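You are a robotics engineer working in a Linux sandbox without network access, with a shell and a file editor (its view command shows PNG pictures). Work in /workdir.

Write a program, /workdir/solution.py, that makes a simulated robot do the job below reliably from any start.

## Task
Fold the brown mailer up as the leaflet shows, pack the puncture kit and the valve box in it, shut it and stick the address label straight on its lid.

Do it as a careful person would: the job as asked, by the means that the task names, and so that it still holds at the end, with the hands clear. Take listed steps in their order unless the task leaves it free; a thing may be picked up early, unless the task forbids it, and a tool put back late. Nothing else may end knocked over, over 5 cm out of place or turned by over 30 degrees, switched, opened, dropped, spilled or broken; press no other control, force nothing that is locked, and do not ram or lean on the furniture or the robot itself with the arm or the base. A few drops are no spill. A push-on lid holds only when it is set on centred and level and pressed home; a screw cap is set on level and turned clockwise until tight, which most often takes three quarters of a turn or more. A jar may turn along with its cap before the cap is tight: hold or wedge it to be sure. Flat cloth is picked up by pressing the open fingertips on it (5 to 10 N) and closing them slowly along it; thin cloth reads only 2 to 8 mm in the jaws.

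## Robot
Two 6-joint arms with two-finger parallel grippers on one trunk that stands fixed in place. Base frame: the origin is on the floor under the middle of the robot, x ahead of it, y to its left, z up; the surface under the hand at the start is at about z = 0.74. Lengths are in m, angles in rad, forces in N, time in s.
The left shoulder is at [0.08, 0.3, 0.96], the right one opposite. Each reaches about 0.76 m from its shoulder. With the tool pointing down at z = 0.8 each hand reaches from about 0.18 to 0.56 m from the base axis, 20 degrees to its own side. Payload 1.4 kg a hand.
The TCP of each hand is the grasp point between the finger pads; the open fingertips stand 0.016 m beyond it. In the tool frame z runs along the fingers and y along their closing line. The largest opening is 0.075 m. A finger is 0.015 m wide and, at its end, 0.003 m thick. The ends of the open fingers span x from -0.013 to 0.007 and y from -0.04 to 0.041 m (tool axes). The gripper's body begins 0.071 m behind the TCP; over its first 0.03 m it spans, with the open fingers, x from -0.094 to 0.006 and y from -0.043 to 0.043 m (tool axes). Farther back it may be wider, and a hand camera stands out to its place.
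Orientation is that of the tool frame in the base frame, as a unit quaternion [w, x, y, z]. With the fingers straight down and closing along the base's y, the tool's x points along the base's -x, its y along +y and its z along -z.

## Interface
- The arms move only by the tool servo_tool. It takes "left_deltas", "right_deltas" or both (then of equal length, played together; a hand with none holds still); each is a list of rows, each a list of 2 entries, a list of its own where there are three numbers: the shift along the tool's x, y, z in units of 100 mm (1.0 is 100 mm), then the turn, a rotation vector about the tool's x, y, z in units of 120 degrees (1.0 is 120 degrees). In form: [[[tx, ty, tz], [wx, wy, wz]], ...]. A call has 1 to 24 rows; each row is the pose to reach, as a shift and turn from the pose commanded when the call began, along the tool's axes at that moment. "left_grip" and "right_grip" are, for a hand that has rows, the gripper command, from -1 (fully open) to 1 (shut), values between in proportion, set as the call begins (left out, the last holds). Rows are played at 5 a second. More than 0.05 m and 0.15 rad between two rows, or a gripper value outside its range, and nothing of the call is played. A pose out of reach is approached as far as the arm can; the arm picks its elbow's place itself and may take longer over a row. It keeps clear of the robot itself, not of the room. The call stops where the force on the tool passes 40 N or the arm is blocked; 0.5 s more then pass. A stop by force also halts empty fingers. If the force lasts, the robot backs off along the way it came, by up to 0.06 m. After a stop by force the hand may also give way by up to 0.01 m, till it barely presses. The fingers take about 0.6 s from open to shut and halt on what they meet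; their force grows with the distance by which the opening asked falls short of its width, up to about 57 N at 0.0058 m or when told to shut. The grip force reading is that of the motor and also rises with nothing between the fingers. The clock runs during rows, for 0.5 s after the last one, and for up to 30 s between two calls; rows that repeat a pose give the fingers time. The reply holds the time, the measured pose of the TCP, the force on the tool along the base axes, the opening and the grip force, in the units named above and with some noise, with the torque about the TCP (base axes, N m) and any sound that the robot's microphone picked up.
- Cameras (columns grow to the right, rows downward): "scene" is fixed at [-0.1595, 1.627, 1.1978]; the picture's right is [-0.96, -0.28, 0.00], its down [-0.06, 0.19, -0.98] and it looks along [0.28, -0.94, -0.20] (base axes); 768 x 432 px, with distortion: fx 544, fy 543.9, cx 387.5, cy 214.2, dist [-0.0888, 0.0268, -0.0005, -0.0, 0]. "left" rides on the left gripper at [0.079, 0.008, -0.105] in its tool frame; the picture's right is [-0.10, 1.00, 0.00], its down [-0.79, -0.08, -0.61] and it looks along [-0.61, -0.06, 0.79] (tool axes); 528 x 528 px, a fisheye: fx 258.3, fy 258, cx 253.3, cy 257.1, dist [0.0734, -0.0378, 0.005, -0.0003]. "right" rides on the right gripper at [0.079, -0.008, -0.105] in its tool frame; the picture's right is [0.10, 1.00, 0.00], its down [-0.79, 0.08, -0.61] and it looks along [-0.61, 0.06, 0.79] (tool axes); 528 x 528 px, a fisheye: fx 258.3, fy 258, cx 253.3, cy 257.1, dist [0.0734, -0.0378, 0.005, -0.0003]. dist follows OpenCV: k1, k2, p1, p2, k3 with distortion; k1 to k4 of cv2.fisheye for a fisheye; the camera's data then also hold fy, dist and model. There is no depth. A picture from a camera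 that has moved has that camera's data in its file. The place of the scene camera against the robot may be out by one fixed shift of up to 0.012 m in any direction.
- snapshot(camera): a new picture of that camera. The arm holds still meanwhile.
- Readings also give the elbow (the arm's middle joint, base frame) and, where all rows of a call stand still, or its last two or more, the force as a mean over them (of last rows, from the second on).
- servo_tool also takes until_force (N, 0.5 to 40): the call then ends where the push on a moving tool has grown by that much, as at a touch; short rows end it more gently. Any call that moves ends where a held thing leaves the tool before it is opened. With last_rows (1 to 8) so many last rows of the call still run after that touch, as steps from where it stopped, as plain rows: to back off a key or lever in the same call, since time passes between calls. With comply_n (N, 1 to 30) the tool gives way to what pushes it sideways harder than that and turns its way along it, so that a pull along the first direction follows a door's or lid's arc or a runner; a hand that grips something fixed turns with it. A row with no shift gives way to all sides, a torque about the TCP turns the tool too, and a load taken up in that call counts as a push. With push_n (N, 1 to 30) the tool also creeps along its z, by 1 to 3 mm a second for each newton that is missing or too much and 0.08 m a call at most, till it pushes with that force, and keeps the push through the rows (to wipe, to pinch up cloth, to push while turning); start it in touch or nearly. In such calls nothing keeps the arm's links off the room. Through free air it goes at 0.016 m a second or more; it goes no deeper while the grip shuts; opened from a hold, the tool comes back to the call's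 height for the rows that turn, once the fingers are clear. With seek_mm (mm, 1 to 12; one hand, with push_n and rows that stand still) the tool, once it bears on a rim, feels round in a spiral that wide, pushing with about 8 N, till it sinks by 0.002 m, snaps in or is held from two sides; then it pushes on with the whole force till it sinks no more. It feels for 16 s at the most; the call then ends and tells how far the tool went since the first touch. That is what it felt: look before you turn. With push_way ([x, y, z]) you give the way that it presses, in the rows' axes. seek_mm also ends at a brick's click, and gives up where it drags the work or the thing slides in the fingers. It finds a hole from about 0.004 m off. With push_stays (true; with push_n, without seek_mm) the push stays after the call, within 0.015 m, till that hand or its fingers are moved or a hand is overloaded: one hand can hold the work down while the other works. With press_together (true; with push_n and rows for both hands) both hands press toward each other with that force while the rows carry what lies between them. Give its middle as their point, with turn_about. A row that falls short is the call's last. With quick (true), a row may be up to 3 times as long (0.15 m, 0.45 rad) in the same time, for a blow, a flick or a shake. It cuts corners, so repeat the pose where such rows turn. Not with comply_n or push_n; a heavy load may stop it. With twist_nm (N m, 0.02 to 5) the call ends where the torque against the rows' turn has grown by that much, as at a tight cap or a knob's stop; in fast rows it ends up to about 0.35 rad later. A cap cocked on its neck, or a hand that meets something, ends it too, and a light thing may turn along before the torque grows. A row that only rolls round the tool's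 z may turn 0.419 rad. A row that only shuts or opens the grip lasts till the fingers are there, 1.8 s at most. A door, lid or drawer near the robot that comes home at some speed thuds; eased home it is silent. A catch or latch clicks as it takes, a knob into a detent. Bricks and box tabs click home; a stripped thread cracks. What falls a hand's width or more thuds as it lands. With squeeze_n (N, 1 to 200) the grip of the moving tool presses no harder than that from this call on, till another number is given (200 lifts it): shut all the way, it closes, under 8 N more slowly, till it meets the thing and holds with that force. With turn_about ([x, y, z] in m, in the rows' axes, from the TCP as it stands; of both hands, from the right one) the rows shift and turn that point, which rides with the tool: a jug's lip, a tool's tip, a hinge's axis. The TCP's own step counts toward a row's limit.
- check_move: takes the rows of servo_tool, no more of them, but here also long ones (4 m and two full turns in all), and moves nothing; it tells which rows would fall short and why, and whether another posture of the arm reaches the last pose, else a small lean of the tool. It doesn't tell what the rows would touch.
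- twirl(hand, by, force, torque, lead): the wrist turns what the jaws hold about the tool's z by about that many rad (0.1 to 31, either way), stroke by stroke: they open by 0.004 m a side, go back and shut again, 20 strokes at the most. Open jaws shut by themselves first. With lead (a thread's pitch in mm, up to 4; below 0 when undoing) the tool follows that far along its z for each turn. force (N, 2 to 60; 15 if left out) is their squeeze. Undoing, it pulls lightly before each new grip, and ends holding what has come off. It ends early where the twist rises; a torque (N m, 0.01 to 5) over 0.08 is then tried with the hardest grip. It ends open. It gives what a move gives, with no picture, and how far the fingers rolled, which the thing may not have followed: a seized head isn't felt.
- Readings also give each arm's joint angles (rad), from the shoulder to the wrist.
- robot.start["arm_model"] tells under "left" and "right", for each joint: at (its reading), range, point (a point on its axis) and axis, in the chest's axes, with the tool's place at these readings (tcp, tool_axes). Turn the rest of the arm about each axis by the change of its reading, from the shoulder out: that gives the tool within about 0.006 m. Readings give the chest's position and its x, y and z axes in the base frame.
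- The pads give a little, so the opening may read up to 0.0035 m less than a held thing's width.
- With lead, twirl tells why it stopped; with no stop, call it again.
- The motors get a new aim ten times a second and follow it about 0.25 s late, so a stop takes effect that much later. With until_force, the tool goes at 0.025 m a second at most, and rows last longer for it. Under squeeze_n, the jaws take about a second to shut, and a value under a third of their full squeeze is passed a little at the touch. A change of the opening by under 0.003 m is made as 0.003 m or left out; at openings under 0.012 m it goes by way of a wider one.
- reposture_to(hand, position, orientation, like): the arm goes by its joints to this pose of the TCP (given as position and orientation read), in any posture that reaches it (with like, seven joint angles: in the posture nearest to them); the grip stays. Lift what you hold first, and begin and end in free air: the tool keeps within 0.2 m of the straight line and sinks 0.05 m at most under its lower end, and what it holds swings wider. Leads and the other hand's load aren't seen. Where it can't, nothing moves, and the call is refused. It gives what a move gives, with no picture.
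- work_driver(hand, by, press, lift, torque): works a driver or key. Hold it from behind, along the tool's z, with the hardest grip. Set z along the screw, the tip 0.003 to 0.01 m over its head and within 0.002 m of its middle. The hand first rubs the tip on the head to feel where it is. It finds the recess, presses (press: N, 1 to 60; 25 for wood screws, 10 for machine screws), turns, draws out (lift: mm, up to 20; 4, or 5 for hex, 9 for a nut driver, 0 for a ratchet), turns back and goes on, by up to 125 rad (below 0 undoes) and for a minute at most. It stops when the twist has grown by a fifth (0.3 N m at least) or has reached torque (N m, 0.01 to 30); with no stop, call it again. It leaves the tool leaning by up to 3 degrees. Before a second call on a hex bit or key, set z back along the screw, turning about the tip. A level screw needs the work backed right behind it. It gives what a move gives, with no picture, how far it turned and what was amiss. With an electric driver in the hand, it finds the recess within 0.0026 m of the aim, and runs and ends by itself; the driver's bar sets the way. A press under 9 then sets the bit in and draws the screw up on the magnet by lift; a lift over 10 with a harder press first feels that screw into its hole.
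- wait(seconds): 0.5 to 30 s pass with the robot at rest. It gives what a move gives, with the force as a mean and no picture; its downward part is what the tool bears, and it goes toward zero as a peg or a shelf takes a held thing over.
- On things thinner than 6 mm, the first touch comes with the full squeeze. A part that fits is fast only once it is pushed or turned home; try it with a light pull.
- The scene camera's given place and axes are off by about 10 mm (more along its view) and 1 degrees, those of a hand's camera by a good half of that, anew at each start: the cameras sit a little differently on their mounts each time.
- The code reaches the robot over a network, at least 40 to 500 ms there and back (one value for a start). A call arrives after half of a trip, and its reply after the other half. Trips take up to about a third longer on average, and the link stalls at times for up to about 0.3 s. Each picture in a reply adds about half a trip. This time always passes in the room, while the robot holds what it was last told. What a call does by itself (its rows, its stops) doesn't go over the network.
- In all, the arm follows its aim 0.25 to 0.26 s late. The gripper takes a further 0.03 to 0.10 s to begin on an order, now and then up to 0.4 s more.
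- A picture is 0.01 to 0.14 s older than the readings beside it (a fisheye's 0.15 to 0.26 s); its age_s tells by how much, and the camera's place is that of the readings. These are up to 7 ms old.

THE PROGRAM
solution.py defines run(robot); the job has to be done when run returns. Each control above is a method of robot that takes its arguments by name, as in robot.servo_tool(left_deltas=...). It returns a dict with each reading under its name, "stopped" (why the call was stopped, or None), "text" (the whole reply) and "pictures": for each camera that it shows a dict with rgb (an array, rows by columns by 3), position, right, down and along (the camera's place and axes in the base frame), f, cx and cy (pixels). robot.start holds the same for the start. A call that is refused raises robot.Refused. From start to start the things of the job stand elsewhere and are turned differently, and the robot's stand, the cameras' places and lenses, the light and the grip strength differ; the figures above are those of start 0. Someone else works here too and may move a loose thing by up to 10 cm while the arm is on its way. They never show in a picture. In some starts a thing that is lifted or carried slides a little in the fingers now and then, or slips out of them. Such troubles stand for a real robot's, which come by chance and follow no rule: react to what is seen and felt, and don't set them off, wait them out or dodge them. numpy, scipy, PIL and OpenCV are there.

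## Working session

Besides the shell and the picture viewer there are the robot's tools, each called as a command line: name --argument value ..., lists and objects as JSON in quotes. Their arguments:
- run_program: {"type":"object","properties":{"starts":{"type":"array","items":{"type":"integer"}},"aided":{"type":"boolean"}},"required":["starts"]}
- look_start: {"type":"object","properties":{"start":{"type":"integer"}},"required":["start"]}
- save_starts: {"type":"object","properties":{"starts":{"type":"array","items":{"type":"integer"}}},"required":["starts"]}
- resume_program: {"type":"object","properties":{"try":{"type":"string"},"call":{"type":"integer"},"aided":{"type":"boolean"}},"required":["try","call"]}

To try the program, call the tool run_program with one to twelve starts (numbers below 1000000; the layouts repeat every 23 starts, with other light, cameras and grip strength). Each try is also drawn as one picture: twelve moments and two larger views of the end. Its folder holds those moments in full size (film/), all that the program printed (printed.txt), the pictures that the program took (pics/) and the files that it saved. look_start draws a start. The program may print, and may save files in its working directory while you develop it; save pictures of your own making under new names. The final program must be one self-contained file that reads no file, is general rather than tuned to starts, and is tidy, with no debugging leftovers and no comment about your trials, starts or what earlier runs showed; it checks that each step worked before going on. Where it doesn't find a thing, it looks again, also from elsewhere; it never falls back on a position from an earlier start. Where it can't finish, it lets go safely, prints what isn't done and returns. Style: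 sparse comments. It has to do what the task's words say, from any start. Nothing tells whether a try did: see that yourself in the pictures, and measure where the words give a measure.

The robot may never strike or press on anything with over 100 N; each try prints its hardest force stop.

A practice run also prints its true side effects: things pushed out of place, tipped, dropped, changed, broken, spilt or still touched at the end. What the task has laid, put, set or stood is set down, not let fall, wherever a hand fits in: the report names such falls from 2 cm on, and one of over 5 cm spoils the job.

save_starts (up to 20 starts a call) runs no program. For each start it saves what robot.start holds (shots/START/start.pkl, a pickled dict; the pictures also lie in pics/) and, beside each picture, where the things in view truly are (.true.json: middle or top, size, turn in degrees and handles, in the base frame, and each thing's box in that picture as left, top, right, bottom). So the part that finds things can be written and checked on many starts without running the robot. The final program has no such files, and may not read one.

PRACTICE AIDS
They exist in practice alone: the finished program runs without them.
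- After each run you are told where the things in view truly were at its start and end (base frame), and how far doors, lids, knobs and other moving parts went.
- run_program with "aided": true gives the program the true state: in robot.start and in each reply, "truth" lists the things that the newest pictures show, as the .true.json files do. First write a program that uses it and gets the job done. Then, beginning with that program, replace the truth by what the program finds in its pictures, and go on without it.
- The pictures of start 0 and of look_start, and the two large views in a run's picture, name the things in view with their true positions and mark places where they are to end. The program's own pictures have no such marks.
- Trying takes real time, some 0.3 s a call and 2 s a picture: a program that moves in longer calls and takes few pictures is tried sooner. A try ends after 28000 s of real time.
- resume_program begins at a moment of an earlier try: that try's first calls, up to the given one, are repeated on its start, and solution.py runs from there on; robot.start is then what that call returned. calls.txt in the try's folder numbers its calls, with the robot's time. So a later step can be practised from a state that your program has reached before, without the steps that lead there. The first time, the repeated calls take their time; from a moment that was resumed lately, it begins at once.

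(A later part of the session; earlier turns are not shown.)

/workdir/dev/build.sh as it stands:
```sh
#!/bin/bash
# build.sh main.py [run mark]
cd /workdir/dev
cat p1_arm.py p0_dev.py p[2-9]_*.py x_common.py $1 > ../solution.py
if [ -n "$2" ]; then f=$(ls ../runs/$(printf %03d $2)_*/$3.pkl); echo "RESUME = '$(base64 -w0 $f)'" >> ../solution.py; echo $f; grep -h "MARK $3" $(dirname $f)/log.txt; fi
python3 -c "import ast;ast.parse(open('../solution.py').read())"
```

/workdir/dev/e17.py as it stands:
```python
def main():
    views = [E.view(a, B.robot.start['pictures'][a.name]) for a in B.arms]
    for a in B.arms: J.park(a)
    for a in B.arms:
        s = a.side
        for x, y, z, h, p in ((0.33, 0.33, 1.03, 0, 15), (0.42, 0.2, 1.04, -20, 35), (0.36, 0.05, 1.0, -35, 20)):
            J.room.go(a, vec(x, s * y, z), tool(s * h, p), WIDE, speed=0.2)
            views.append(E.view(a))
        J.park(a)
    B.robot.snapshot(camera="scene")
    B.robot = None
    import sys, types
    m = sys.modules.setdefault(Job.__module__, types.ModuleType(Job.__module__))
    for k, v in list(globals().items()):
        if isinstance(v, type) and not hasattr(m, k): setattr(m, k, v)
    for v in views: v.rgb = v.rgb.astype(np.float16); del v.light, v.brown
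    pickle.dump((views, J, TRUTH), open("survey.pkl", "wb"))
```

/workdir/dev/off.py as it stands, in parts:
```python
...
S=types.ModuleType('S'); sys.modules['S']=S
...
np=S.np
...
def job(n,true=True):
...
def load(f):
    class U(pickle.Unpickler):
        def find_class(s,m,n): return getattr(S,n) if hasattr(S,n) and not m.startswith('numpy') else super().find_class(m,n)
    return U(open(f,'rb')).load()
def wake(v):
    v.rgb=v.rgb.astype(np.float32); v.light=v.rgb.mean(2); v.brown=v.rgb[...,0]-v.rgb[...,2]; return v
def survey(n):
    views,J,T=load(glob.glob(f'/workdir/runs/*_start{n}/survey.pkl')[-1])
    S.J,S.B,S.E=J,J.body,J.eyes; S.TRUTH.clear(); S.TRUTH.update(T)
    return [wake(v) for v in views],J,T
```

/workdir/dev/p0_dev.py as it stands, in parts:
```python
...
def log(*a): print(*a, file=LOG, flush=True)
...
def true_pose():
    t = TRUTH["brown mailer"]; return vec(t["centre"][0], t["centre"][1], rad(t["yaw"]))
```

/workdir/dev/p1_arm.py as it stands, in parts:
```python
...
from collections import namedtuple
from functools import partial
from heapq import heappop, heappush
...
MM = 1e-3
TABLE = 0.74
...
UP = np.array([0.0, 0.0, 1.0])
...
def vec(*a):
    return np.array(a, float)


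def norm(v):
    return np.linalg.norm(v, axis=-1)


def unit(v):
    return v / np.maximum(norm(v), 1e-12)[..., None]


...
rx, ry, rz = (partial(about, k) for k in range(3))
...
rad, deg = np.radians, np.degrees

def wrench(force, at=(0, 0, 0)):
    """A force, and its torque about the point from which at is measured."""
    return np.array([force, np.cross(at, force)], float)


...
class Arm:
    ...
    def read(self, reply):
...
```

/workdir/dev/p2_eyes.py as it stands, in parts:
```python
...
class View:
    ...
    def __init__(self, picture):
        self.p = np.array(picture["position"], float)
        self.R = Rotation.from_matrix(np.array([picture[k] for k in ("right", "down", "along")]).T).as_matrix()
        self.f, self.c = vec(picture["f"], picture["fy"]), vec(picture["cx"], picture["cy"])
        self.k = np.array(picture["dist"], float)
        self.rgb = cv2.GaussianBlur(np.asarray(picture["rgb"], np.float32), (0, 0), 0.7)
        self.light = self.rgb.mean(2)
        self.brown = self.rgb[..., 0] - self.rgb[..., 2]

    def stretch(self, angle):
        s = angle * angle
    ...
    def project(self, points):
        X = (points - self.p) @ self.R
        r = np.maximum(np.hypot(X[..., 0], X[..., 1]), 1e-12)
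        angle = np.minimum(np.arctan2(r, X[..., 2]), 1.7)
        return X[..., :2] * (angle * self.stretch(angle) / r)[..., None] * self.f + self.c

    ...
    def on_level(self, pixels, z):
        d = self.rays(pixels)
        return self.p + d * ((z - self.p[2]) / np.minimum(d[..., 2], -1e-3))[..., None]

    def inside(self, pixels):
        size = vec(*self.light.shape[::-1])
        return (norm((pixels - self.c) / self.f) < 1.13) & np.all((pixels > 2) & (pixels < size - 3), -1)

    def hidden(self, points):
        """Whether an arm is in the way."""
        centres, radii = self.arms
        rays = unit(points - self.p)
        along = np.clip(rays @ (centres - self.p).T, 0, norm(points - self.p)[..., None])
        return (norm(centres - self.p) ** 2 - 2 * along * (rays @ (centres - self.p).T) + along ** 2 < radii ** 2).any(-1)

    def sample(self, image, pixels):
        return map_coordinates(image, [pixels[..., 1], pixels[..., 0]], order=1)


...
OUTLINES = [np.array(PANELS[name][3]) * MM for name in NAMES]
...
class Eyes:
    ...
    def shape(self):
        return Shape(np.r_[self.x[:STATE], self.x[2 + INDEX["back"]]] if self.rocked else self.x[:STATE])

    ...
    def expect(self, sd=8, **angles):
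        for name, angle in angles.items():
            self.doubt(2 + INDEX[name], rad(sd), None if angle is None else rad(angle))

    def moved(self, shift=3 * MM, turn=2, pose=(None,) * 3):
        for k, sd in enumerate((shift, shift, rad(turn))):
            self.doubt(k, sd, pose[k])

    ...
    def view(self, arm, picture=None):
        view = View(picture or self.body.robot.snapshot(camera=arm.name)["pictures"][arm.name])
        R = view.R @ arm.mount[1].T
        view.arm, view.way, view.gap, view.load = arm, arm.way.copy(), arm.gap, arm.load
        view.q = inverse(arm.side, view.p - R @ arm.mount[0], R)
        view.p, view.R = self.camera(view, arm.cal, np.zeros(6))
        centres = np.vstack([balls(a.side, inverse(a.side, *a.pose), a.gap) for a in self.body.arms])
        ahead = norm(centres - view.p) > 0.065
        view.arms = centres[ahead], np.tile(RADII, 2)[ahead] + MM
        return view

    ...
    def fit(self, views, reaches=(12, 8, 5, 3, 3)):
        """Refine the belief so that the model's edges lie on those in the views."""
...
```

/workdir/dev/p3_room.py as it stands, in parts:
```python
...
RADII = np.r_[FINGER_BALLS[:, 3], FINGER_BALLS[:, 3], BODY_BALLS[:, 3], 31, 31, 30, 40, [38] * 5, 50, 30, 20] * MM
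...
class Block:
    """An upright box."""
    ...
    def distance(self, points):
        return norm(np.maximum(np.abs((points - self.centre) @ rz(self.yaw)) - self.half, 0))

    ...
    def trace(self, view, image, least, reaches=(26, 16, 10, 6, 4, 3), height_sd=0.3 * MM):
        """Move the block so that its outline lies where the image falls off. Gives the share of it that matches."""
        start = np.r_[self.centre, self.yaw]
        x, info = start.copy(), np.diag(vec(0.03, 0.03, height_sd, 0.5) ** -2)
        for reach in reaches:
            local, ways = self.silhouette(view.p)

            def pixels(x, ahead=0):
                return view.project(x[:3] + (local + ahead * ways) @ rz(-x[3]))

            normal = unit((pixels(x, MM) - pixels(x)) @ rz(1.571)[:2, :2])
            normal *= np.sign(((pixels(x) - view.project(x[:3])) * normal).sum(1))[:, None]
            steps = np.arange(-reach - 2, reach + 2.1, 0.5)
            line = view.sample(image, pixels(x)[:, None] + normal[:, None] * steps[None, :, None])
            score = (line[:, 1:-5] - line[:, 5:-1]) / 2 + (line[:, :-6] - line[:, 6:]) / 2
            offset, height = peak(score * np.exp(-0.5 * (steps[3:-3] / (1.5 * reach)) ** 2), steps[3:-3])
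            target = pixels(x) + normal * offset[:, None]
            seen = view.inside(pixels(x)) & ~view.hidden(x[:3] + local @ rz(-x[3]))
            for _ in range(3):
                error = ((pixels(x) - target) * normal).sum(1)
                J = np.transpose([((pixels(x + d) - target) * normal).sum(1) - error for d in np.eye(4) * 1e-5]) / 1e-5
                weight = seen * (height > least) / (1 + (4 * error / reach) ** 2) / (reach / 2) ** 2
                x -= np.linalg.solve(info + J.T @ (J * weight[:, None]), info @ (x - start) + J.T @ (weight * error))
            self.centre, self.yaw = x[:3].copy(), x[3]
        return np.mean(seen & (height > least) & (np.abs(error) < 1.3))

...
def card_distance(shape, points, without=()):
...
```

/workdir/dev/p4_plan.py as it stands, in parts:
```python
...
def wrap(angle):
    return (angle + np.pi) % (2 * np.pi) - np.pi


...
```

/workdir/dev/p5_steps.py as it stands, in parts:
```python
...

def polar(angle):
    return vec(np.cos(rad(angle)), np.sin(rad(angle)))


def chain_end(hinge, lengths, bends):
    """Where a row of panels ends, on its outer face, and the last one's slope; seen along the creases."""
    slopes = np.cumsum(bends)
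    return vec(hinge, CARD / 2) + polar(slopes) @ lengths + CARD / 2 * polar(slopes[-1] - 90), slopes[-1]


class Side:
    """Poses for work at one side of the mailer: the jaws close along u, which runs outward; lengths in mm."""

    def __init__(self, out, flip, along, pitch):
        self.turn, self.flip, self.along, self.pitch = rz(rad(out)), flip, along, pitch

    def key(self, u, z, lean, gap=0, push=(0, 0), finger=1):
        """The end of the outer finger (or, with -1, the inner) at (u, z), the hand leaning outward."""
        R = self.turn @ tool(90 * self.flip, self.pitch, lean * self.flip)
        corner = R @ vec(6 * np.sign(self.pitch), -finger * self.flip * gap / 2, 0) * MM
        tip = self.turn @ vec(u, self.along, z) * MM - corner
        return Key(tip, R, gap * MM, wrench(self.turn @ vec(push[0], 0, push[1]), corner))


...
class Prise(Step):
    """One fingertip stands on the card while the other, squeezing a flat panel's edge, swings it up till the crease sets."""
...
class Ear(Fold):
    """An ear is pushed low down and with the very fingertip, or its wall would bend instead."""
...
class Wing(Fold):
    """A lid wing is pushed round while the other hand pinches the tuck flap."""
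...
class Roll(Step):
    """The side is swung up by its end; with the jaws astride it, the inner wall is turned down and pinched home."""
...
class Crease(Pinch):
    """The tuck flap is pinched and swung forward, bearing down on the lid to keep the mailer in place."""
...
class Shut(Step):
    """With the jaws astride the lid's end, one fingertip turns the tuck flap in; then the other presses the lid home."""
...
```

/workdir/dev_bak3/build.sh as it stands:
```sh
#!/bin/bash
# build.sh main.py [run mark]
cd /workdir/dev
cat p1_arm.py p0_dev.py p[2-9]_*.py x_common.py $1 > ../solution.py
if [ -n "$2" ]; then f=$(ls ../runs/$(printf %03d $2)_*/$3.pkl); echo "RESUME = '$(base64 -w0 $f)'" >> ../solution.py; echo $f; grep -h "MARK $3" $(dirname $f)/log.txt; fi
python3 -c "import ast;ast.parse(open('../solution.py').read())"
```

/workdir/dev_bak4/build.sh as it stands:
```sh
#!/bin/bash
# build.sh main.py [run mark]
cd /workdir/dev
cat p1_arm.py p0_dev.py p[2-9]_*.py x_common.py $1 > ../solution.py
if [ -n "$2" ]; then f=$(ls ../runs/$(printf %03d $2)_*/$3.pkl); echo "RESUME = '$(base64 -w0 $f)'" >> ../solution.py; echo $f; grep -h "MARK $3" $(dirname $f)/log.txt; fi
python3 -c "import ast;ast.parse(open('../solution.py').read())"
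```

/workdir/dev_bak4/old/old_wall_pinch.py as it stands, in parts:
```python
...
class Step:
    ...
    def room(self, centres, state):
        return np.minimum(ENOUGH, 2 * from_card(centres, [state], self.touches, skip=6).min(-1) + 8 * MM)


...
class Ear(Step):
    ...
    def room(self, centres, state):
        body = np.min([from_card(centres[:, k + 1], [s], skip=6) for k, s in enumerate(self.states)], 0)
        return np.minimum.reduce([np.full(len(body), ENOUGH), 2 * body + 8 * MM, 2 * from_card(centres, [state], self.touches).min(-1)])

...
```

View /workdir/tmp/a.png

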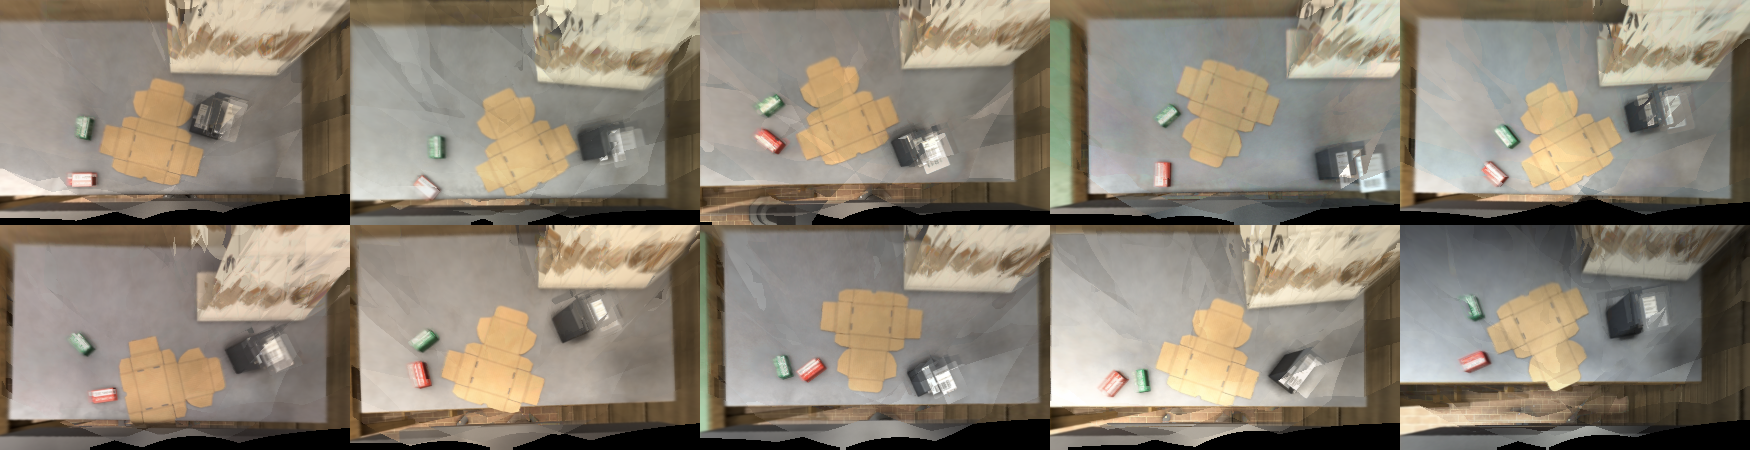

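```bash
cd /workdir/dev && git mv 2>/dev/null; mv p6_job.py p7_job.py && python3 - <<'EOF'
import re
s=open('p2_eyes.py').read()
s=s.replace('''        self.light = self.rgb.mean(2)
        self.brown = self.rgb[..., 0] - self.rgb[..., 2]

''','''        self.clear = np.ones(self.rgb.shape[:2], np.uint8)

    @cached_property
    def light(self):
        return self.rgb.mean(2)

    @cached_property
    def brown(self):
        return self.rgb[..., 0] - self.rgb[..., 2]

    @cached_property
    def tint(self):
        """About 0.55 on the card and 0 on the table."""
        return self.brown / (self.light + 8)

    @cached_property
    def red(self):
        """Above 0 on red, below 0 on green, about 0 on card and table."""
        return self.rgb @ np.float32([1, -2, 1]) / (self.light + 15)

    @cached_property
    def glow(self):
        return np.log(self.light + 30)

''')
a=s.index('    def inside(self, pixels):'); b=s.index('    def sample(self, image')
s=s[:a]+'''    def inside(self, pixels):
        """Whether the pixels show the room, not the robot's own arms or the lens's rim."""
        return (norm((pixels - self.c) / self.f) < 1.13) & (self.sample(self.clear, pixels) > 0)

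    def blot(self, centres, radii):
        """Mark what these balls hide."""
        for centre, radius in zip(centres, radii):
            ray = unit(centre - self.p)
            if ray @ self.R[:, 2] > np.cos(1.2 + np.arcsin(min(radius / norm(centre - self.p), 1))):
                across = unit(np.cross(ray, self.R[:, 0] + 0.01))
                rim = centre + radius * polar(np.arange(0, 360, 22.5)).T @ [across, np.cross(ray, across)]
                cv2.fillPoly(self.clear, [np.int32(self.project(rim).round())], 0)

'''+s[b:]
s=s.replace('''        view.arms = centres[ahead], np.tile(RADII, 2)[ahead] + MM
''','''        view.blot(centres[ahead], np.tile(RADII, 2)[ahead] + 1.5 * MM)
''')
open('p2_eyes.py','w').write(s)
s=open('p1_arm.py').read()
s=s.replace('from functools import partial','from functools import cached_property, partial')
s=s.replace('''def wrench(''','''def polar(angle):
    return vec(np.cos(rad(angle)), np.sin(rad(angle)))


def wrench(''')
open('p1_arm.py','w').write(s)
s=open('p5_steps.py').read()
s=s.replace('''def polar(angle):
    return vec(np.cos(rad(angle)), np.sin(rad(angle)))


''','')
a=s.index('def chain_end('); b=s.index('class Side:')
s=s[:a]+s[b:]
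open('p5_steps.py','w').write(s)
s=open('p3_room.py').read()
s=s.replace(" & ~view.hidden(x[:3] + local @ rz(-x[3]))","")
open('p3_room.py','w').write(s)
s=open('off.py').read()
s=s.replace("v.rgb=v.rgb.astype(np.float32); v.light=v.rgb.mean(2); v.brown=v.rgb[...,0]-v.rgb[...,2]; return v","""v.rgb=v.rgb.astype(np.float32)
    if not hasattr(v,'clear'): v.clear=np.ones((528,528),np.uint8); v.blot(v.arms[0],v.arms[1]+0.0005)
    return v""")
open('off.py','w').write(s)
EOF
cat > p6_survey.py <<'EOF'


# ---------------------------------------------------------------- finding things

CELL = 0.004
MAP = np.stack(np.meshgrid(np.arange(0.1, 0.9, CELL), np.arange(-0.68, 0.68, CELL), [0.0], indexing="ij"), -1)[:, :, 0]
BOXES = {"puncture kit": ((0.095, 0.05, 0.016), 1), "valve box": ((0.085, 0.045, 0.016), -1)}
FEEDER = 0.075


def mosaic(views, images, z):
    """What the views' images show at the level z, cell by cell; masked where none does."""
    layers = []
    for view, image in zip(views, images):
        pixels = view.project(MAP + z * UP)
        layers.append(np.ma.array(view.sample(image, pixels), mask=~view.inside(pixels)))
    return np.ma.median(np.ma.stack(layers), 0)


def rectangle(width, depth, y=0.0):
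    return vec((1, -1), (1, 1), (-1, 1), (-1, -1)) * (width / 2, depth / 2) + (0, y)


def stamp(outlines, yaw, size):
    """Outlines turned by yaw, as cells round the middle of a square."""
    cells = np.zeros((2 * size + 1,) * 2, np.uint8)
    for outline in outlines:
        cv2.fillConvexPoly(cells, np.int32(16 * ((outline @ rz(-yaw)[:2, :2])[:, ::-1] / CELL + size)), 1, shift=4)
    return cells


def search(image, inner, outer, yaws, allowed=True):
    """The pose at which the image is highest inside the inner outlines against the rest of the outer, and by how much."""
    size, best = int(norm(np.vstack(outer)).max() / CELL) + 1, (-np.inf, None)
    for yaw in rad(yaws):
        inside = stamp(inner, yaw, size)
        ring = stamp(outer, yaw, size) & (1 - inside)
        score = cv2.filter2D(np.float32(image), -1, np.float32(inside / inside.sum() - ring / ring.sum()), borderType=cv2.BORDER_CONSTANT)
        k = np.unravel_index(np.where(allowed, score, -np.inf).argmax(), score.shape)
        if score[k] > best[0]:
            best = score[k], np.r_[MAP[k][:2], yaw]
    return best


def find_blank(views):
    wider = [outline + 0.03 * np.sign(outline - outline.mean(0)) for outline in OUTLINES]
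    card = np.clip(mosaic(views, [view.tint for view in views], TABLE).filled(0.3) / 0.3 - 0.5, 0, 1)
    score, pose = search(card, OUTLINES, wider, np.arange(-180, 180, 5))
    log("  blank", score)  # DEV
    return pose if score > 0.45 else None


def find_box(views, name, allowed):
    size, sign = BOXES[name]
    colour = np.clip(mosaic(views, [sign * view.red for view in views], TABLE + size[2]).filled(0) / 0.3 - 0.2, 0, 1)
    score, pose = search(colour, [rectangle(*size[:2])], [rectangle(size[0] + 0.04, size[1] + 0.04)], np.arange(-90, 90, 5), allowed)
    log("  box", name, score)  # DEV
    return Block(*pose, size) if score > 0.15 else None


def find_label(views, allowed):
    glow = mosaic(views, [view.glow - np.median(view.glow) for view in views], TABLE + FEEDER).filled(0)
    score, pose = search(glow, [rectangle(0.076, 0.114)], [rectangle(0.116, 0.114, 0.026)], np.arange(-180, 180, 5), allowed)
    log("  label", score)  # DEV
    return Block(*pose, (0.076, 0.114, 0), TABLE + FEEDER) if score > 0.45 else None


def biggest(cells):
    _, parts, stats, _ = cv2.connectedComponentsWithStats(np.uint8(cells), connectivity=4)
    return (parts == 1 + stats[1:, cv2.CC_STAT_AREA].argmax()) if len(stats) > 1 else parts > 0


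def find_table(views, shape):
    """The table, and the leaflet that stands on it."""
    apart_from = card_distance(shape, MAP + TABLE * UP)
    around = MAP[(apart_from > 0.01) & (apart_from < 0.05)] + TABLE * UP
    tints = []
    for view in views:
        pixels = view.project(around)
        seen = view.sample(view.tint, pixels[view.inside(pixels)])
        tints.append(view.tint - (np.median(seen) if len(seen) > 50 else 0) + np.abs(view.red))
    grey = (mosaic(views, tints, TABLE).filled(1) < 0.2) & (MAP[..., 0] > 0.15)
    top = biggest(cv2.morphologyEx(np.uint8(grey), cv2.MORPH_OPEN, np.ones((9, 9))) | (apart_from < 0.012))
    points = MAP[top & grey]

    def bounds(yaw, points, share):
        return np.percentile((points @ rz(yaw))[:, :2], (share, 100 - share), 0)

    def block(yaw, low, high, height, floor):
        return Block(*rz(yaw)[:2, :2] @ (low + high) / 2, yaw, (*high - low, height), floor)

    yaw = min(rad(np.arange(-30, 31)), key=lambda yaw: np.diff(bounds(yaw, points, 0.5), axis=0).prod())
    table = block(yaw, *bounds(yaw, points, 0.5), 0, TABLE)
    hidden = biggest(cv2.morphologyEx(np.uint8(~top & (table.distance(MAP + TABLE * UP) < MM)), cv2.MORPH_OPEN, np.ones((17, 17))))
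    if not hidden.any():
        return table, None
    points = MAP[hidden]

    def foot_at(yaw):
        depth = points @ rz(yaw)[:, 0]
        return points[depth < depth.min() + 0.025]

    yaw = max(rad(np.arange(-40, 41, 2)), key=lambda yaw: len(foot_at(yaw)))
    low, high = bounds(yaw, foot_at(yaw), 0)
    return table, block(yaw, low, high + (0.15, 0), 0.28, TABLE)
EOF
./build.sh e17.py; cat > /workdir/tmp/t1.py <<'EOF'
exec(open('/workdir/dev/off.py').read())
import cv2
S.log=lambda *a: print(*[round(float(x),2) if not isinstance(x,str) else x for x in a],end=' ')
ims=[]
for n in map(int,sys.argv[1:]):
    views,J,T=survey(n); t0=time.time()
    pose=S.find_blank(views); J.eyes.moved(0.02,5,pose)
    m=J.eyes.fit(views,(30,22,16,10,6,4,3)); st=J.state; tp=S.true_pose()
    table,leaf=S.find_table(views,J.eyes.shape)
    ok=table.distance(S.MAP+S.TABLE*S.UP)<0.001
    things={k:S.find_box(views,k,ok) for k in S.BOXES}; things['address label']=S.find_label(views,ok)
    print('\n',n,m,np.round((pose[:2]-tp[:2])*1e3),round(np.degrees(S.wrap(pose[2]-tp[2]))),end=' | ')
    turn=st[2]-tp[2]
    for k,b in things.items():
        if b is None: print(k,'NONE',end=' '); continue
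        c=(S.rz(turn)@(S.vec(*T[k]['centre'])-np.r_[tp[:2],0]))[:2]+st[:2]; per=360 if 'label' in k else 180
        print(np.round((b.centre[:2]-c)*1e3),round((np.degrees(b.yaw-turn)-T[k]['yaw']+per/2)%per-per/2),end=' ')
    print('%.1fs'%(time.time()-t0))
    im=np.dstack([S.mosaic(views,[v.rgb[...,c] for v in views],S.TABLE).filled(0) for c in (2,1,0)]).astype(np.uint8).copy()
    for b in [table,leaf]+list(things.values()):
        if b is None: continue
        pts=S.rectangle(*2*b.half[:2])@S.rz(-b.yaw)[:2,:2]+b.centre[:2]
        cv2.polylines(im,[np.int32(((pts-S.MAP[0,0,:2])/S.CELL)[:,::-1].round())],True,(0,255,255))
    ims.append(im[::-1,::-1])
cv2.imwrite('a.png',np.vstack([np.hstack(ims[:5]),np.hstack(ims[5:])]).astype(np.uint8))
EOF
python3 /workdir/tmp/t1.py 0 1 2 3 4 5 6 7 8 9 2>&1 | grep -v Warn
```

```text
  blank 0.86   box puncture kit 0.25   box valve box 0.38   label 0.74 
 0 1610 [-22. -10.] -1 | [ -0. -13.] -1 [-4. -6.] 11 [4. 2.] 2 2.0s
  blank 0.84   box puncture kit 0.07   box valve box 0.48   label 0.63 
 1 1849 [ 8. -6.] 0 | puncture kit NONE [ 2. -5.] -2 [-2.  1.] -3 2.0s
  blank 0.86   box puncture kit 0.53   box valve box 0.41   label 0.67 
 2 1769 [-19.   6.] -2 | [ -0. -20.] -15 [-29. -26.] 8 [1. 1.] -2 1.9s
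  blank 0.78   box puncture kit 0.58   box valve box 0.49   label 0.72 
 3 2035 [-19.  11.] 0 | [ -1. -24.] 2 [-3. -4.] -6 [-3.  2.] -179 2.0s
  blank 0.74   box puncture kit 0.35   box valve box 0.56   label 0.7 
 4 1819 [-7. 13.] 1 | [ -5. -10.] 2 [ -6. -15.] 6 [-0.  1.] 2 2.0s
  blank 0.75   box puncture kit 0.51   box valve box 0.47   label 0.74 
 5 1405 [-17.  -2.] 2 | [-1. -5.] -3 [-10. -12.] -2 [1. 3.] -1 1.8s
  blank 0.6   box puncture kit 0.68   box valve box 0.74   label 0.6 
 6 1603 [-12.  -9.] 4 | [  0. -17.] -4 [-14. -15.] 7 [-4. -1.] 2 1.9s
  blank 0.84   box puncture kit 0.65   box valve box 0.48   label 0.59 
 7 2042 [-26.  -4.] 1 | [-12. -11.] -2 [-3. -4.] -2 [-0.  4.] -1 1.9s
  blank 0.64   box puncture kit 0.35   box valve box 0.65   label 0.55 
 8 1444 [ -8. -19.] 3 | [-2. -8.] -3 [  3. -15.] -3 [ 3. -2.] 2 1.9s
  blank 0.56   box puncture kit 0.49   box valve box 0.51   label 0.74 
 9 1653 [ -4. -20.] -4 | [ -1. -13.] -3 [-7. -4.] 1 [-2.  1.] 0 1.9s
```

View /workdir/tmp/a.png

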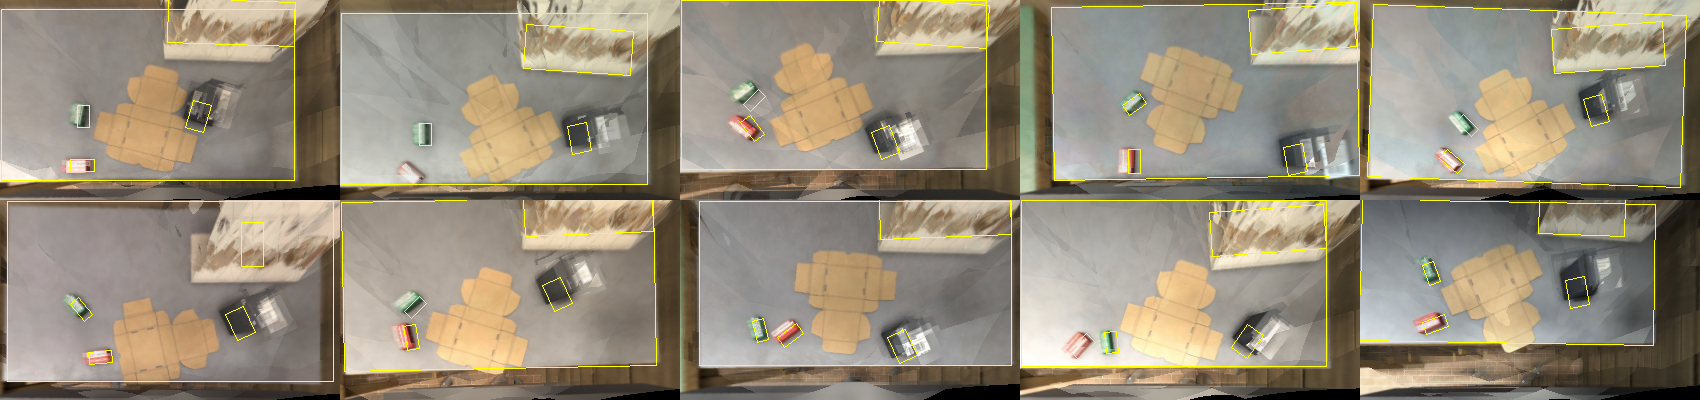

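```bash
cd /workdir/dev && cat > /workdir/tmp/t2.py <<'EOF'
exec(open('/workdir/dev/off.py').read())
import cv2
rows=[]
for n,key in ((1,'puncture kit'),(0,'puncture kit'),(2,'valve box'),(3,'address label')):
    views,J,T=survey(n); J.eyes.moved(0.001,0.3,S.true_pose()); J.eyes.fit(views,(30,22,16,10,6,4,3))
    a=[];b=[]
    for v in views:
        c=S.vec(*T[key]['centre']); px=v.project(c)
        im=cv2.getRectSubPix(v.rgb,(100,100),tuple(px))[::-1,::-1,::-1]; a.append(cv2.resize(im,(200,200)))
        f=cv2.getRectSubPix(v.red,(100,100),tuple(px))[::-1,::-1]*cv2.getRectSubPix(np.float32(v.clear),(100,100),tuple(px))[::-1,::-1]; b.append(np.repeat(cv2.resize(np.clip(128+f*400,0,255),(200,200))[...,None],3,2))
    rows+=[np.hstack(a)]+([np.hstack(b)] if n in (1,2) else [])
cv2.imwrite('a.png',np.vstack(rows).astype(np.uint8))
for n in (0,3,5,9):
    views,J,T=survey(n); v=views[6]
    for p in ((0.4,-0.4),(0.55,-0.2),(0.62,-0.2),(0.66,-0.2),(0.70,-0.3),(0.75,-0.3),(0.8,0.2),(0.25,0.2)):
        px=v.project(S.vec(*p,0.74))[None]; print(np.round(v.sample(v.tint,px)[0],2),round(v.sample(v.light,px)[0]),end=' | ')
    print()
EOF
python3 /workdir/tmp/t2.py 2>&1 | grep -v Warn
```

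```text
0.0 0 | 0.14 121 | 0.16 106 | 0.23 203 | 0.54 77 | 0.27 163 | 0.47 87 | 0.1 1 | 
0.0 0 | 0.09 125 | 0.11 118 | 0.09 124 | 0.35 132 | 0.57 106 | 0.23 111 | 0.08 1 | 
0.0 0 | 0.19 158 | 0.35 122 | 0.19 192 | 0.19 184 | 0.23 86 | 0.47 78 | 0.21 1 | 
0.0 0 | 0.07 193 | 0.07 224 | -0.02 112 | 0.09 135 | 0.1 156 | -0.03 92 | 0.24 7 | 
```

View /workdir/tmp/a.png

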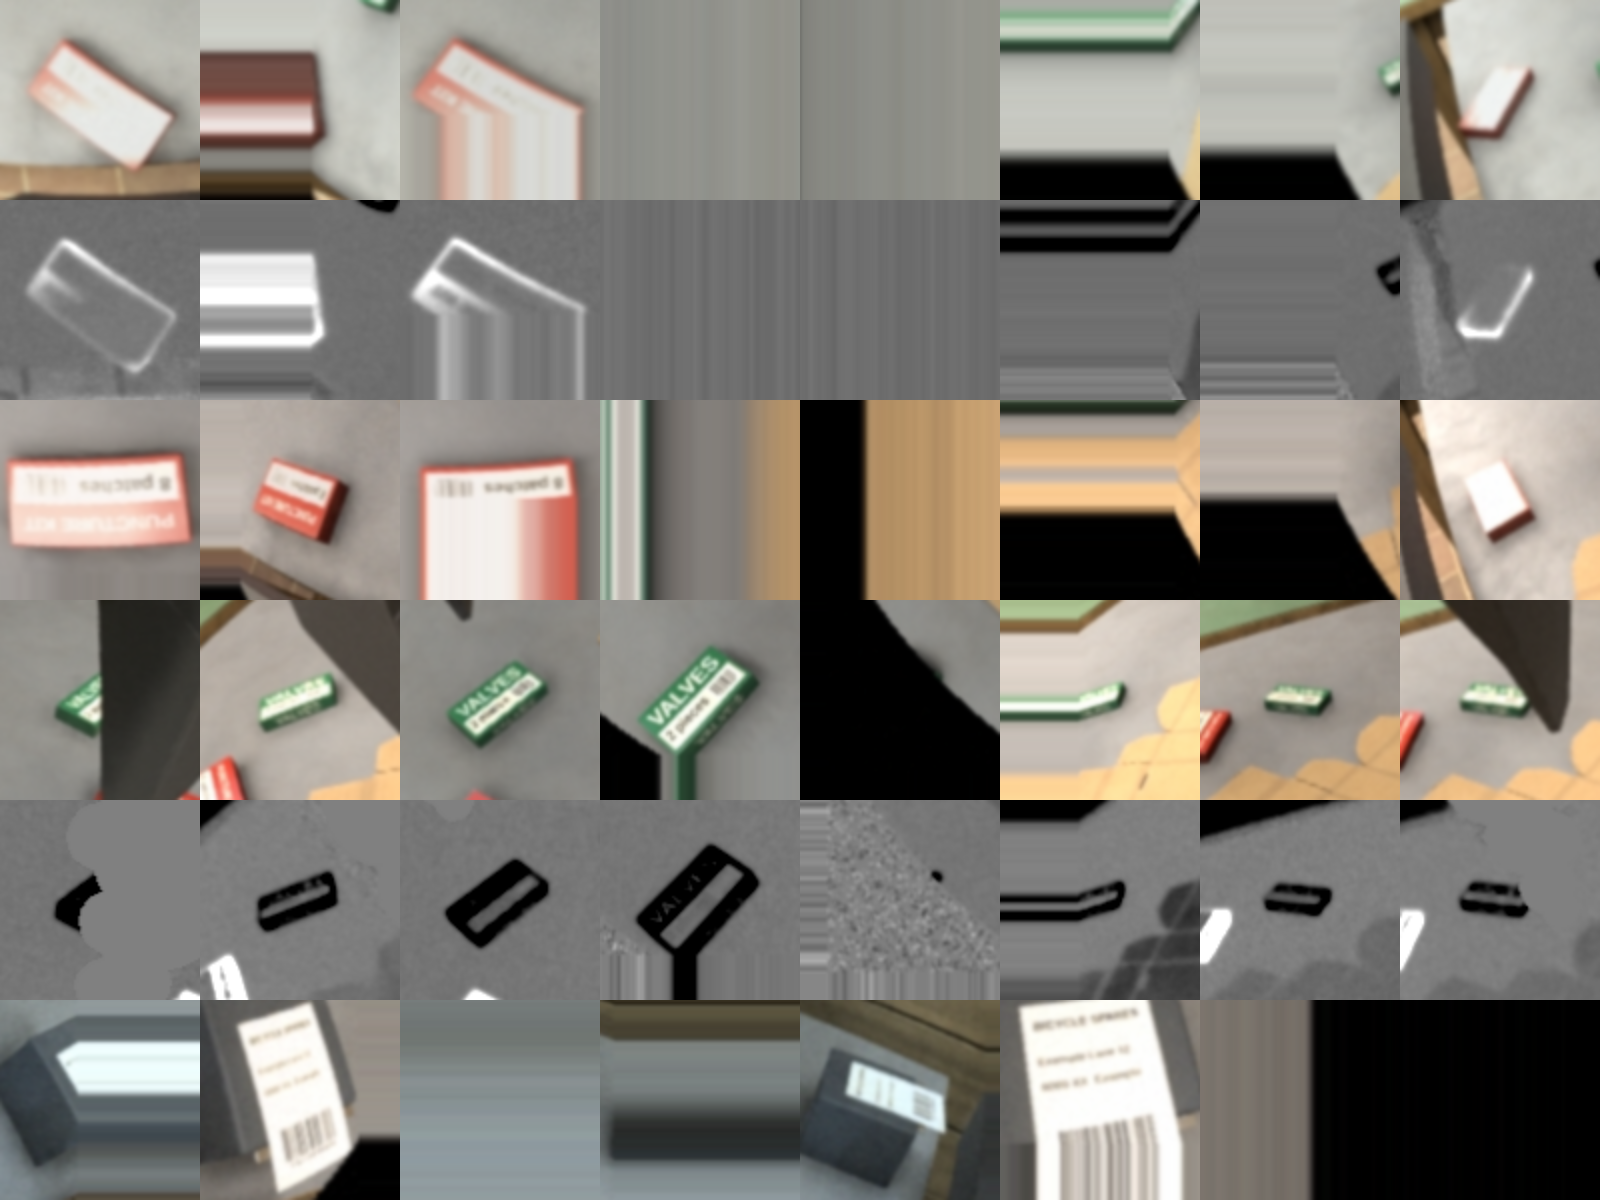

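```bash
cd /workdir/dev && python3 - <<'EOF'
s=open('p6_survey.py').read()
a=s.index('def find_box('); b=s.index('def find_label(')
s=s[:a]+'''def find_box(views, name, table):
    """The box from the view that shows it best; glare may leave no more of its colour than an outline."""
    (size, sign), best = BOXES[name], (0, None)
    for view in views:
        colour = np.clip(sign * (view.red - np.median(view.red[view.clear > 0])), 0, 0.35)
        pixels = np.argwhere(colour > 0.12)[:, ::-1]
        points = view.on_level(pixels, TABLE + size[2] / 2)
        keep = view.inside(pixels) & (table.distance(points) < 0.02)
        pixels, points, mask = pixels[keep], points[keep], np.zeros(colour.shape, np.uint8)
        mask[pixels[:, 1], pixels[:, 0]] = 1
        parts = cv2.connectedComponents(cv2.dilate(mask, np.ones((5, 5))))[1][pixels[:, 1], pixels[:, 0]]
        for part in np.flatnonzero(np.bincount(parts) > 40):
            centre, sides, angle = cv2.minAreaRect(np.float32(points[parts == part, :2]))
            if 0.7 * size[0] < max(sides) < 1.7 * size[0] and 0.6 * size[1] < min(sides) < 2 * size[1]:
                block = Block(*centre, rad(angle + 90 * (sides[1] > sides[0])), size)
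                share = block.trace(view, colour, 0.05, (10, 6, 4, 3))
                merit = (share - 0.5) / norm(block.centre - view.p) ** 2
                if merit > best[0]:
                    best = merit, block
    log("  box", name, best[0])  # DEV
    return best[1]


'''+s[b:]
s=s.replace('''[rectangle(0.116, 0.114, 0.026)], np.arange(-180, 180, 5), allowed)''','''[rectangle(0.116, 0.114, 0.026)], np.arange(-165, -14, 5),
                         table.distance(MAP + TABLE * UP) < 0.03)''').replace('def find_label(views, allowed)','def find_label(views, table)')
s=s.replace('''        seen = view.sample(view.tint, pixels[view.inside(pixels)])
        tints.append(view.tint - (np.median(seen) if len(seen) > 50 else 0) + np.abs(view.red))
    grey = (mosaic(views, tints, TABLE).filled(1) < 0.2) & (MAP[..., 0] > 0.15)
''','''        pixels = pixels[view.inside(pixels)]
        tint, red = (image - (np.median(view.sample(image, pixels)) if len(pixels) > 50 else 0) for image in (view.tint, view.red))
        tints.append(np.maximum(tint, np.abs(red) - 0.05))
    global DBG; DBG = mosaic(views, tints, TABLE).filled(1)  # DEV
    grey = (mosaic(views, tints, TABLE).filled(1) < 0.06) & (MAP[..., 0] > 0.15)
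''')
open('p6_survey.py','w').write(s)
s=open('/workdir/tmp/t1.py').read()
s=s.replace("ok=table.distance(S.MAP+S.TABLE*S.UP)<0.001","ok=table").replace("    for b in [table,leaf]","    if os.environ.get('D'): im=np.repeat(np.clip(100+S.DBG*1000,0,255).astype(np.uint8)[...,None],3,2)\n    for b in [table,leaf]")
open('/workdir/tmp/t1.py','w').write(s)
EOF
./build.sh e17.py; D=1 python3 /workdir/tmp/t1.py 0 1 2 3 4 5 6 7 8 9 2>&1 | grep -v Warn
```

```text
  blank 0.86   box puncture kit 2.01   box valve box 3.91   label 0.74 
 0 1610 [-22. -10.] -1 | [-1.  3.] 1 [-1.  2.] 1 [4. 2.] 2 1.7s
  blank 0.84   box puncture kit 0.76   box valve box 2.87   label 0.63 
 1 1849 [ 8. -6.] 0 | [4. 2.] 1 [2. 1.] 0 [-2.  1.] -3 1.7s
  blank 0.86   box puncture kit 2.65   box valve box 2.09   label 0.67 
 2 1769 [-19.   6.] -2 | [-1.  1.] 2 [-0.  2.] 0 [1. 1.] -2 1.6s
  blank 0.78   box puncture kit 3.24   box valve box 2.95   label 0.69 
 3 2035 [-19.  11.] 0 | [-1. -1.] 0 [-0. -0.] 1 [1. 2.] 1 1.7s
  blank 0.74   box puncture kit 4.75   box valve box 4.14   label 0.7 
 4 1819 [-7. 13.] 1 | [-2.  0.] 0 [0. 1.] 0 [-0.  1.] 2 1.7s
  blank 0.75   box puncture kit 2.4   box valve box 2.31   label 0.74 
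 5 1405 [-17.  -2.] 2 | [1. 2.] 0 [1. 1.] 0 [1. 3.] -1 1.8s
  blank 0.6   box puncture kit 2.35   box valve box 2.3   label 0.6 
 6 1603 [-12.  -9.] 4 | [0. 0.] 0 [2. 0.] 0 [-4. -1.] 2 1.8s
  blank 0.84   box puncture kit 4.94   box valve box 4.16   label 0.59 
 7 2042 [-26.  -4.] 1 | [1. 0.] -1 [1. 1.] 0 [-0.  4.] -1 1.9s
  blank 0.64   box puncture kit 3.27   box valve box 3.84   label 0.55 
 8 1444 [ -8. -19.] 3 | [ 1. -1.] 0 [ 1. -1.] 0 [ 3. -2.] 2 1.8s
  blank 0.56   box puncture kit 2.11   box valve box 2.02   label 0.74 
 9 1653 [ -4. -20.] -4 | [1. 1.] 0 [3. 0.] -1 [-2.  1.] 0 1.9s
```

View /workdir/tmp/a.png

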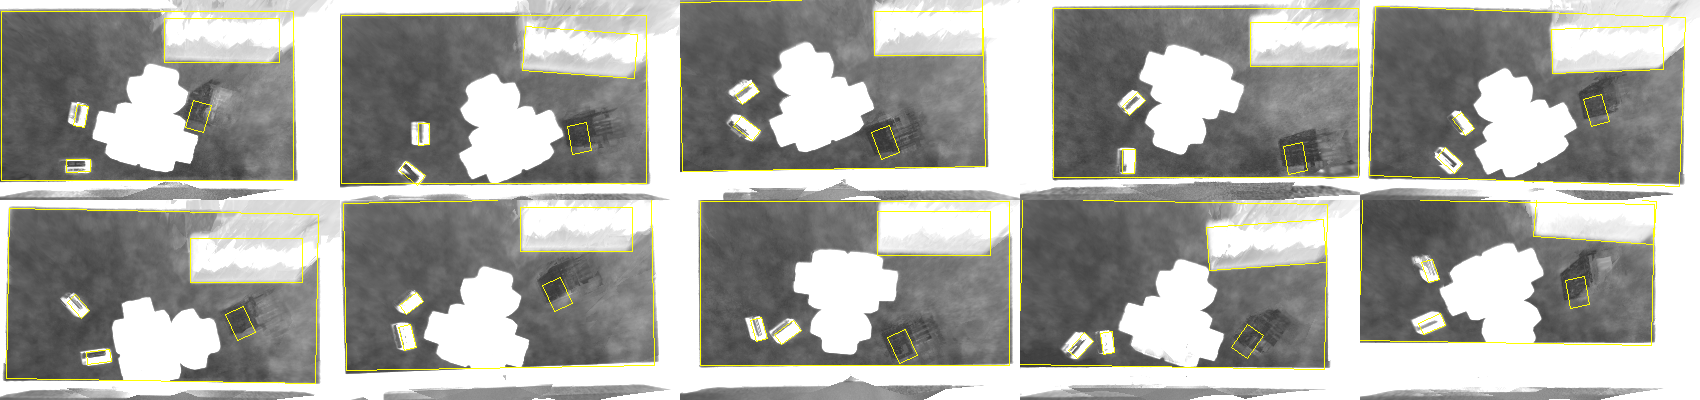

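```bash
cd /workdir/dev && sed -i '/global DBG/d' p6_survey.py && ./build.sh e15.py && cat > /workdir/tmp/feas.py <<'EOF'
import os; os.environ['OMP_NUM_THREADS']='1'; os.environ['OPENBLAS_NUM_THREADS']='1'
exec(open('/workdir/dev/off.py').read())
from itertools import product
from multiprocessing import Pool
J,T=job(13,False); S.J=J; S.log=lambda *a:None
J.room.table=S.vec((0.15,-0.5),(0.85,0.55))
steps={}
def add(name,make,**after):
    t=time.time(); steps[name]=make(); t1=time.time(); steps[name].best(J.room,S.vec(0.41,0.08,-1.55)); print(name,'%.2f %.2f'%(t1-t,time.time()-t1),end='; '); J.eyes.expect(**after)
add('prise',lambda:S.Prise(J.state,"front",-90,61.5,55,(-60,-35,35,60),28),front=10)
add('tilt',S.tilt_,back=40)
add('front',S.front,front=82)
add('back',S.back,back=86,lid=4)
for n in ("front_ear_l","front_ear_r","back_ear_l","back_ear_r"): add(n,lambda:S.Ear(J.state,n),**{n:88})
add('roll_r',lambda:S.Roll(J.state,'_r'),outer_r=90,top_r=90,inner_r=90,front=89,back=89)
add('roll_l',lambda:S.Roll(J.state,'_l'),outer_l=90,top_l=90,inner_l=90)
add('wing_r',lambda:S.Wing(J.state,'wing_r',150),wing_r=90)
add('wing_l',lambda:S.Wing(J.state,'wing_l',150),wing_l=90)
add('tuck',lambda:S.Crease(J.state),tuck=50)
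add('shut+',lambda:S.Shut(J.state,1))
add('shut-',lambda:S.Shut(J.state,-1))
X=(.33,.37,.41,.45,.49); Y=(0,.08,.16,.24); A=(-150,-135,-120,-105,-90,-75,-60,-45,-30)
def f(p): return [s.best(J.room,S.vec(p[0],p[1],np.radians(p[2]))).score for s in steps.values()]
print(flush=True)
with Pool(2) as P: R=np.array(P.map(f,list(product(X,Y,A)))).reshape(len(X),len(Y),len(A),-1)
pickle.dump((list(steps),X,Y,A,R),open('feas.pkl','wb'))
EOF
cd /workdir/tmp && time python3 feas.py; cat > /workdir/tmp/feas2.py <<'EOF'
import pickle,numpy as np
N,X,Y,A,R=pickle.load(open('/workdir/tmp/feas.pkl','rb'))
print('digits=score/2.5mm; cols yaw',A,'groups y',Y)
for k,n in enumerate(N):
    print(n)
    for i,x in enumerate(X): print('  %.2f'%x,'  '.join(''.join('.' if r<0 else str(min(9,int(r/0.0025))) for r in R[i,j,:,k]) for j in range(len(Y))))
EOF
python3 feas2.py
```

```text
prise 0.03 0.02; tilt 2.19 0.78; front 2.21 0.69; back 1.85 0.45; front_ear_l 2.88 0.26; front_ear_r 2.78 0.27; back_ear_l 2.83 0.28; back_ear_r 2.89 0.25; roll_r 0.20 0.03; roll_l 0.20 0.03; wing_r 0.74 0.45; wing_l 0.74 0.45; tuck 0.09 0.02; shut+ 0.12 0.06; shut- 0.12 0.11; 
digits=score/2.5mm; cols yaw (-150, -135, -120, -105, -90, -75, -60, -45, -30) groups y (0, 0.08, 0.16, 0.24)
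prise
  0.33 999969999  999969999  999969999  999969999
  0.37 999999999  999999999  999999999  999999999
  0.41 999999999  999999999  999999999  999999999
  0.45 999999999  999999999  999999999  999999999
  0.49 989969989  999999999  999999999  999999999
tilt
  0.33 961...169  96....199  9510..399  9510..399
  0.37 9994.4999  9995.4999  9993.6999  997..699.
  0.41 999939999  999859999  9961.9999  995......
  0.45 9997.7999  9981..999  993.....9  99.......
  0.49 9981.1899  972..4999  98.......  97.......
front
  0.33 9630.0369  963.1.399  953...399  55300.399
  0.37 999404999  999504999  8894.6999  776406999
  0.41 999979999  999899999  9896.9999  6321..999
  0.45 999969999  99842.999  7874..999  321...999
  0.49 998626899  898147999  655258999  10..1.9.9
back
  0.33 444444444  444444444  444444444  444434444
  0.37 444434444  444434444  444434444  444404441
  0.41 444404444  444404444  444403442  14430044.
  0.45 444303444  444303444  4443.0443  4440.033.
  0.49 4440.0444  4440.0444  4440.0324  444...0..
front_ear_l
  0.33 999973001  99994300.  89994300.  479983000
  0.37 999997334  999976334  999985331  999975134
  0.41 899999767  999999765  999986435  899941244
  0.45 799999989  999998765  999874223  69983.244
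  0.49 579998887  679875433  799741330  5763.0.34
front_ear_r
  0.33 ...379999  .0.379999  ...379998  ...379991
  0.37 433799999  333799998  13379999.  .23799974
  0.41 767999998  467999996  347999984  347999954
  0.45 989999990  989999985  77999994.  779999640
  0.49 788899974  999999954  999999744  679998533
back_ear_l
  0.33 35599935.  35599963.  35589913.  2344433..
  0.37 035899666  .35899634  335588632  .344443..
  0.41 024599987  024599965  133566433  003333333
  0.45 .02589888  .23578633  022433333  ...322330
  0.49 ..2458865  ..2455433  .00343333  ..1100...
back_ear_r
  0.33 .53999553  .58699542  .686985..  .68586404
  0.37 666998530  68999852.  68999552.  6999952..
  0.41 789995420  88999542.  9899952..  9999852..
  0.45 8889852..  8999852..  9999752..  999954...
  0.49 5688542..  799954...  999952...  899951...
roll_r
  0.33 .....71..  .....50..  ....05...  ...007...
  0.37 ....8885.  ....8881.  ....8862.  ....7873.
  0.41 ...88887.  ..188887.  ...68887.  ....7775.
  0.45 .0388882.  ..388884.  ..078880.  ....477..
  0.49 .188887..  ..68887..  ...6777..  .....32..
roll_l
  0.33 ..17.....  ..16.....  ..17.....  ..27.....
  0.37 .5888....  .6888....  .1888....  ..777....
  0.41 .78888...  .68888...  ..7888...  ..5765...
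  0.45 ..88882..  ..78883..  ..78886..  ...752...
  0.49 ..788871.  ..78888..  ..0775...  ...63....
wing_r
  0.33 .29999999  259999999  369999999  0579999..
  0.37 ..5999999  536999999  267999993  .558999..
  0.41 .3.699999  2..899999  35379999.  244599...
  0.45 1..369999  ...389998  11.19998.  ..30.9...
  0.49 0...36997  ....48992  0...4882.  .........
wing_l
  0.33 99999992.  9999996..  998966...  54322....
  0.37 9999996..  9999982..  998650...  4321.....
  0.41 999997.3.  999973...  87543....  211......
  0.45 999983..1  99855....  4332.....  .........
  0.49 79963...0  3744.....  211......  .........
tuck
  0.33 699838996  579446999  975247999  985235999
  0.37 999999999  699999999  998769999  985446999
  0.41 999999999  999999999  998579999  996446999
  0.45 999969999  999789999  974279999  997347999
  0.49 999626999  996228999  972229999  998228999
shut+
  0.33 048888817  6898876..  889945...  879941...
  0.37 3.77741.6  968856...  999941...  99954....
  0.41 2..743..3  932843...  99654....  99941....
  0.45 ....2....  8..43....  88141....  9963.....
  0.49 .........  8...0....  88.......  884......
shut-
  0.33 718888840  9975776..  9771.....  97.......
  0.37 6.14777.3  875462...  974......  75.......
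  0.41 3..347..2  87.3.....  77.......  7........
  0.45 ....2....  75.......  71.......  3........
  0.49 .........  2........  5........  .........
real	5m54.318s
user	11m11.133s
sys	0m1.269s
```

```bash
cd /workdir/tmp && python3 - <<'EOF'
s=open('feas.py').read()
a=s.index('for n in ("front_ear_l"'); b=s.index('X=(')
s=s[:a]+s[b:]
s=s.replace("X=(.33,.37,.41,.45,.49); Y=(0,.08,.16,.24); A=(-150,-135,-120,-105,-90,-75,-60,-45,-30)","X=(.35,.41,.47,.53); Y=(0,.08,.16); A=(-15,0,20,45,70,90,110,135,160,180,195)")
open('feas_b.py','w').write(s)
EOF
cp feas.pkl feas_a.pkl; time python3 feas_b.py; python3 feas2.py
```

```text
prise 0.06 0.03; tilt 2.77 1.40; front 2.56 0.73; back 1.73 0.39; 
digits=score/2.5mm; cols yaw (-15, 0, 20, 45, 70, 90, 110, 135, 160, 180, 195) groups y (0, 0.08, 0.16)
prise
  0.35 99999999999  99999999999  99999999999
  0.41 99998089999  99981599999  99986899999
  0.47 9997...7999  9870..49999  998...59999
  0.53 285.....582  4......1899  971....4999
tilt
  0.35 99996469999  99997699999  99999499999
  0.41 99999399999  99997499999  99993479999
  0.47 99994249999  99993249999  99993249999
  0.53 99992129999  99981229999  .9941224999
front
  0.35 99999799999  99999799999  99999793156
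  0.41 99999699999  99997795799  9999777..79
  0.47 99834443899  9999444.699  9999344.178
  0.53 99900000999  9993.31.799  9994.30.147
back
  0.35 4.........4  4...0.....4  ...40..1.14
  0.41 00244.44200  10444044100  .0444044.0.
  0.47 44444444444  44444444444  44444444444
  0.53 44444444444  44444444444  44444444444
real	2m0.405s
user	3m18.630s
sys	0m21.726s
```

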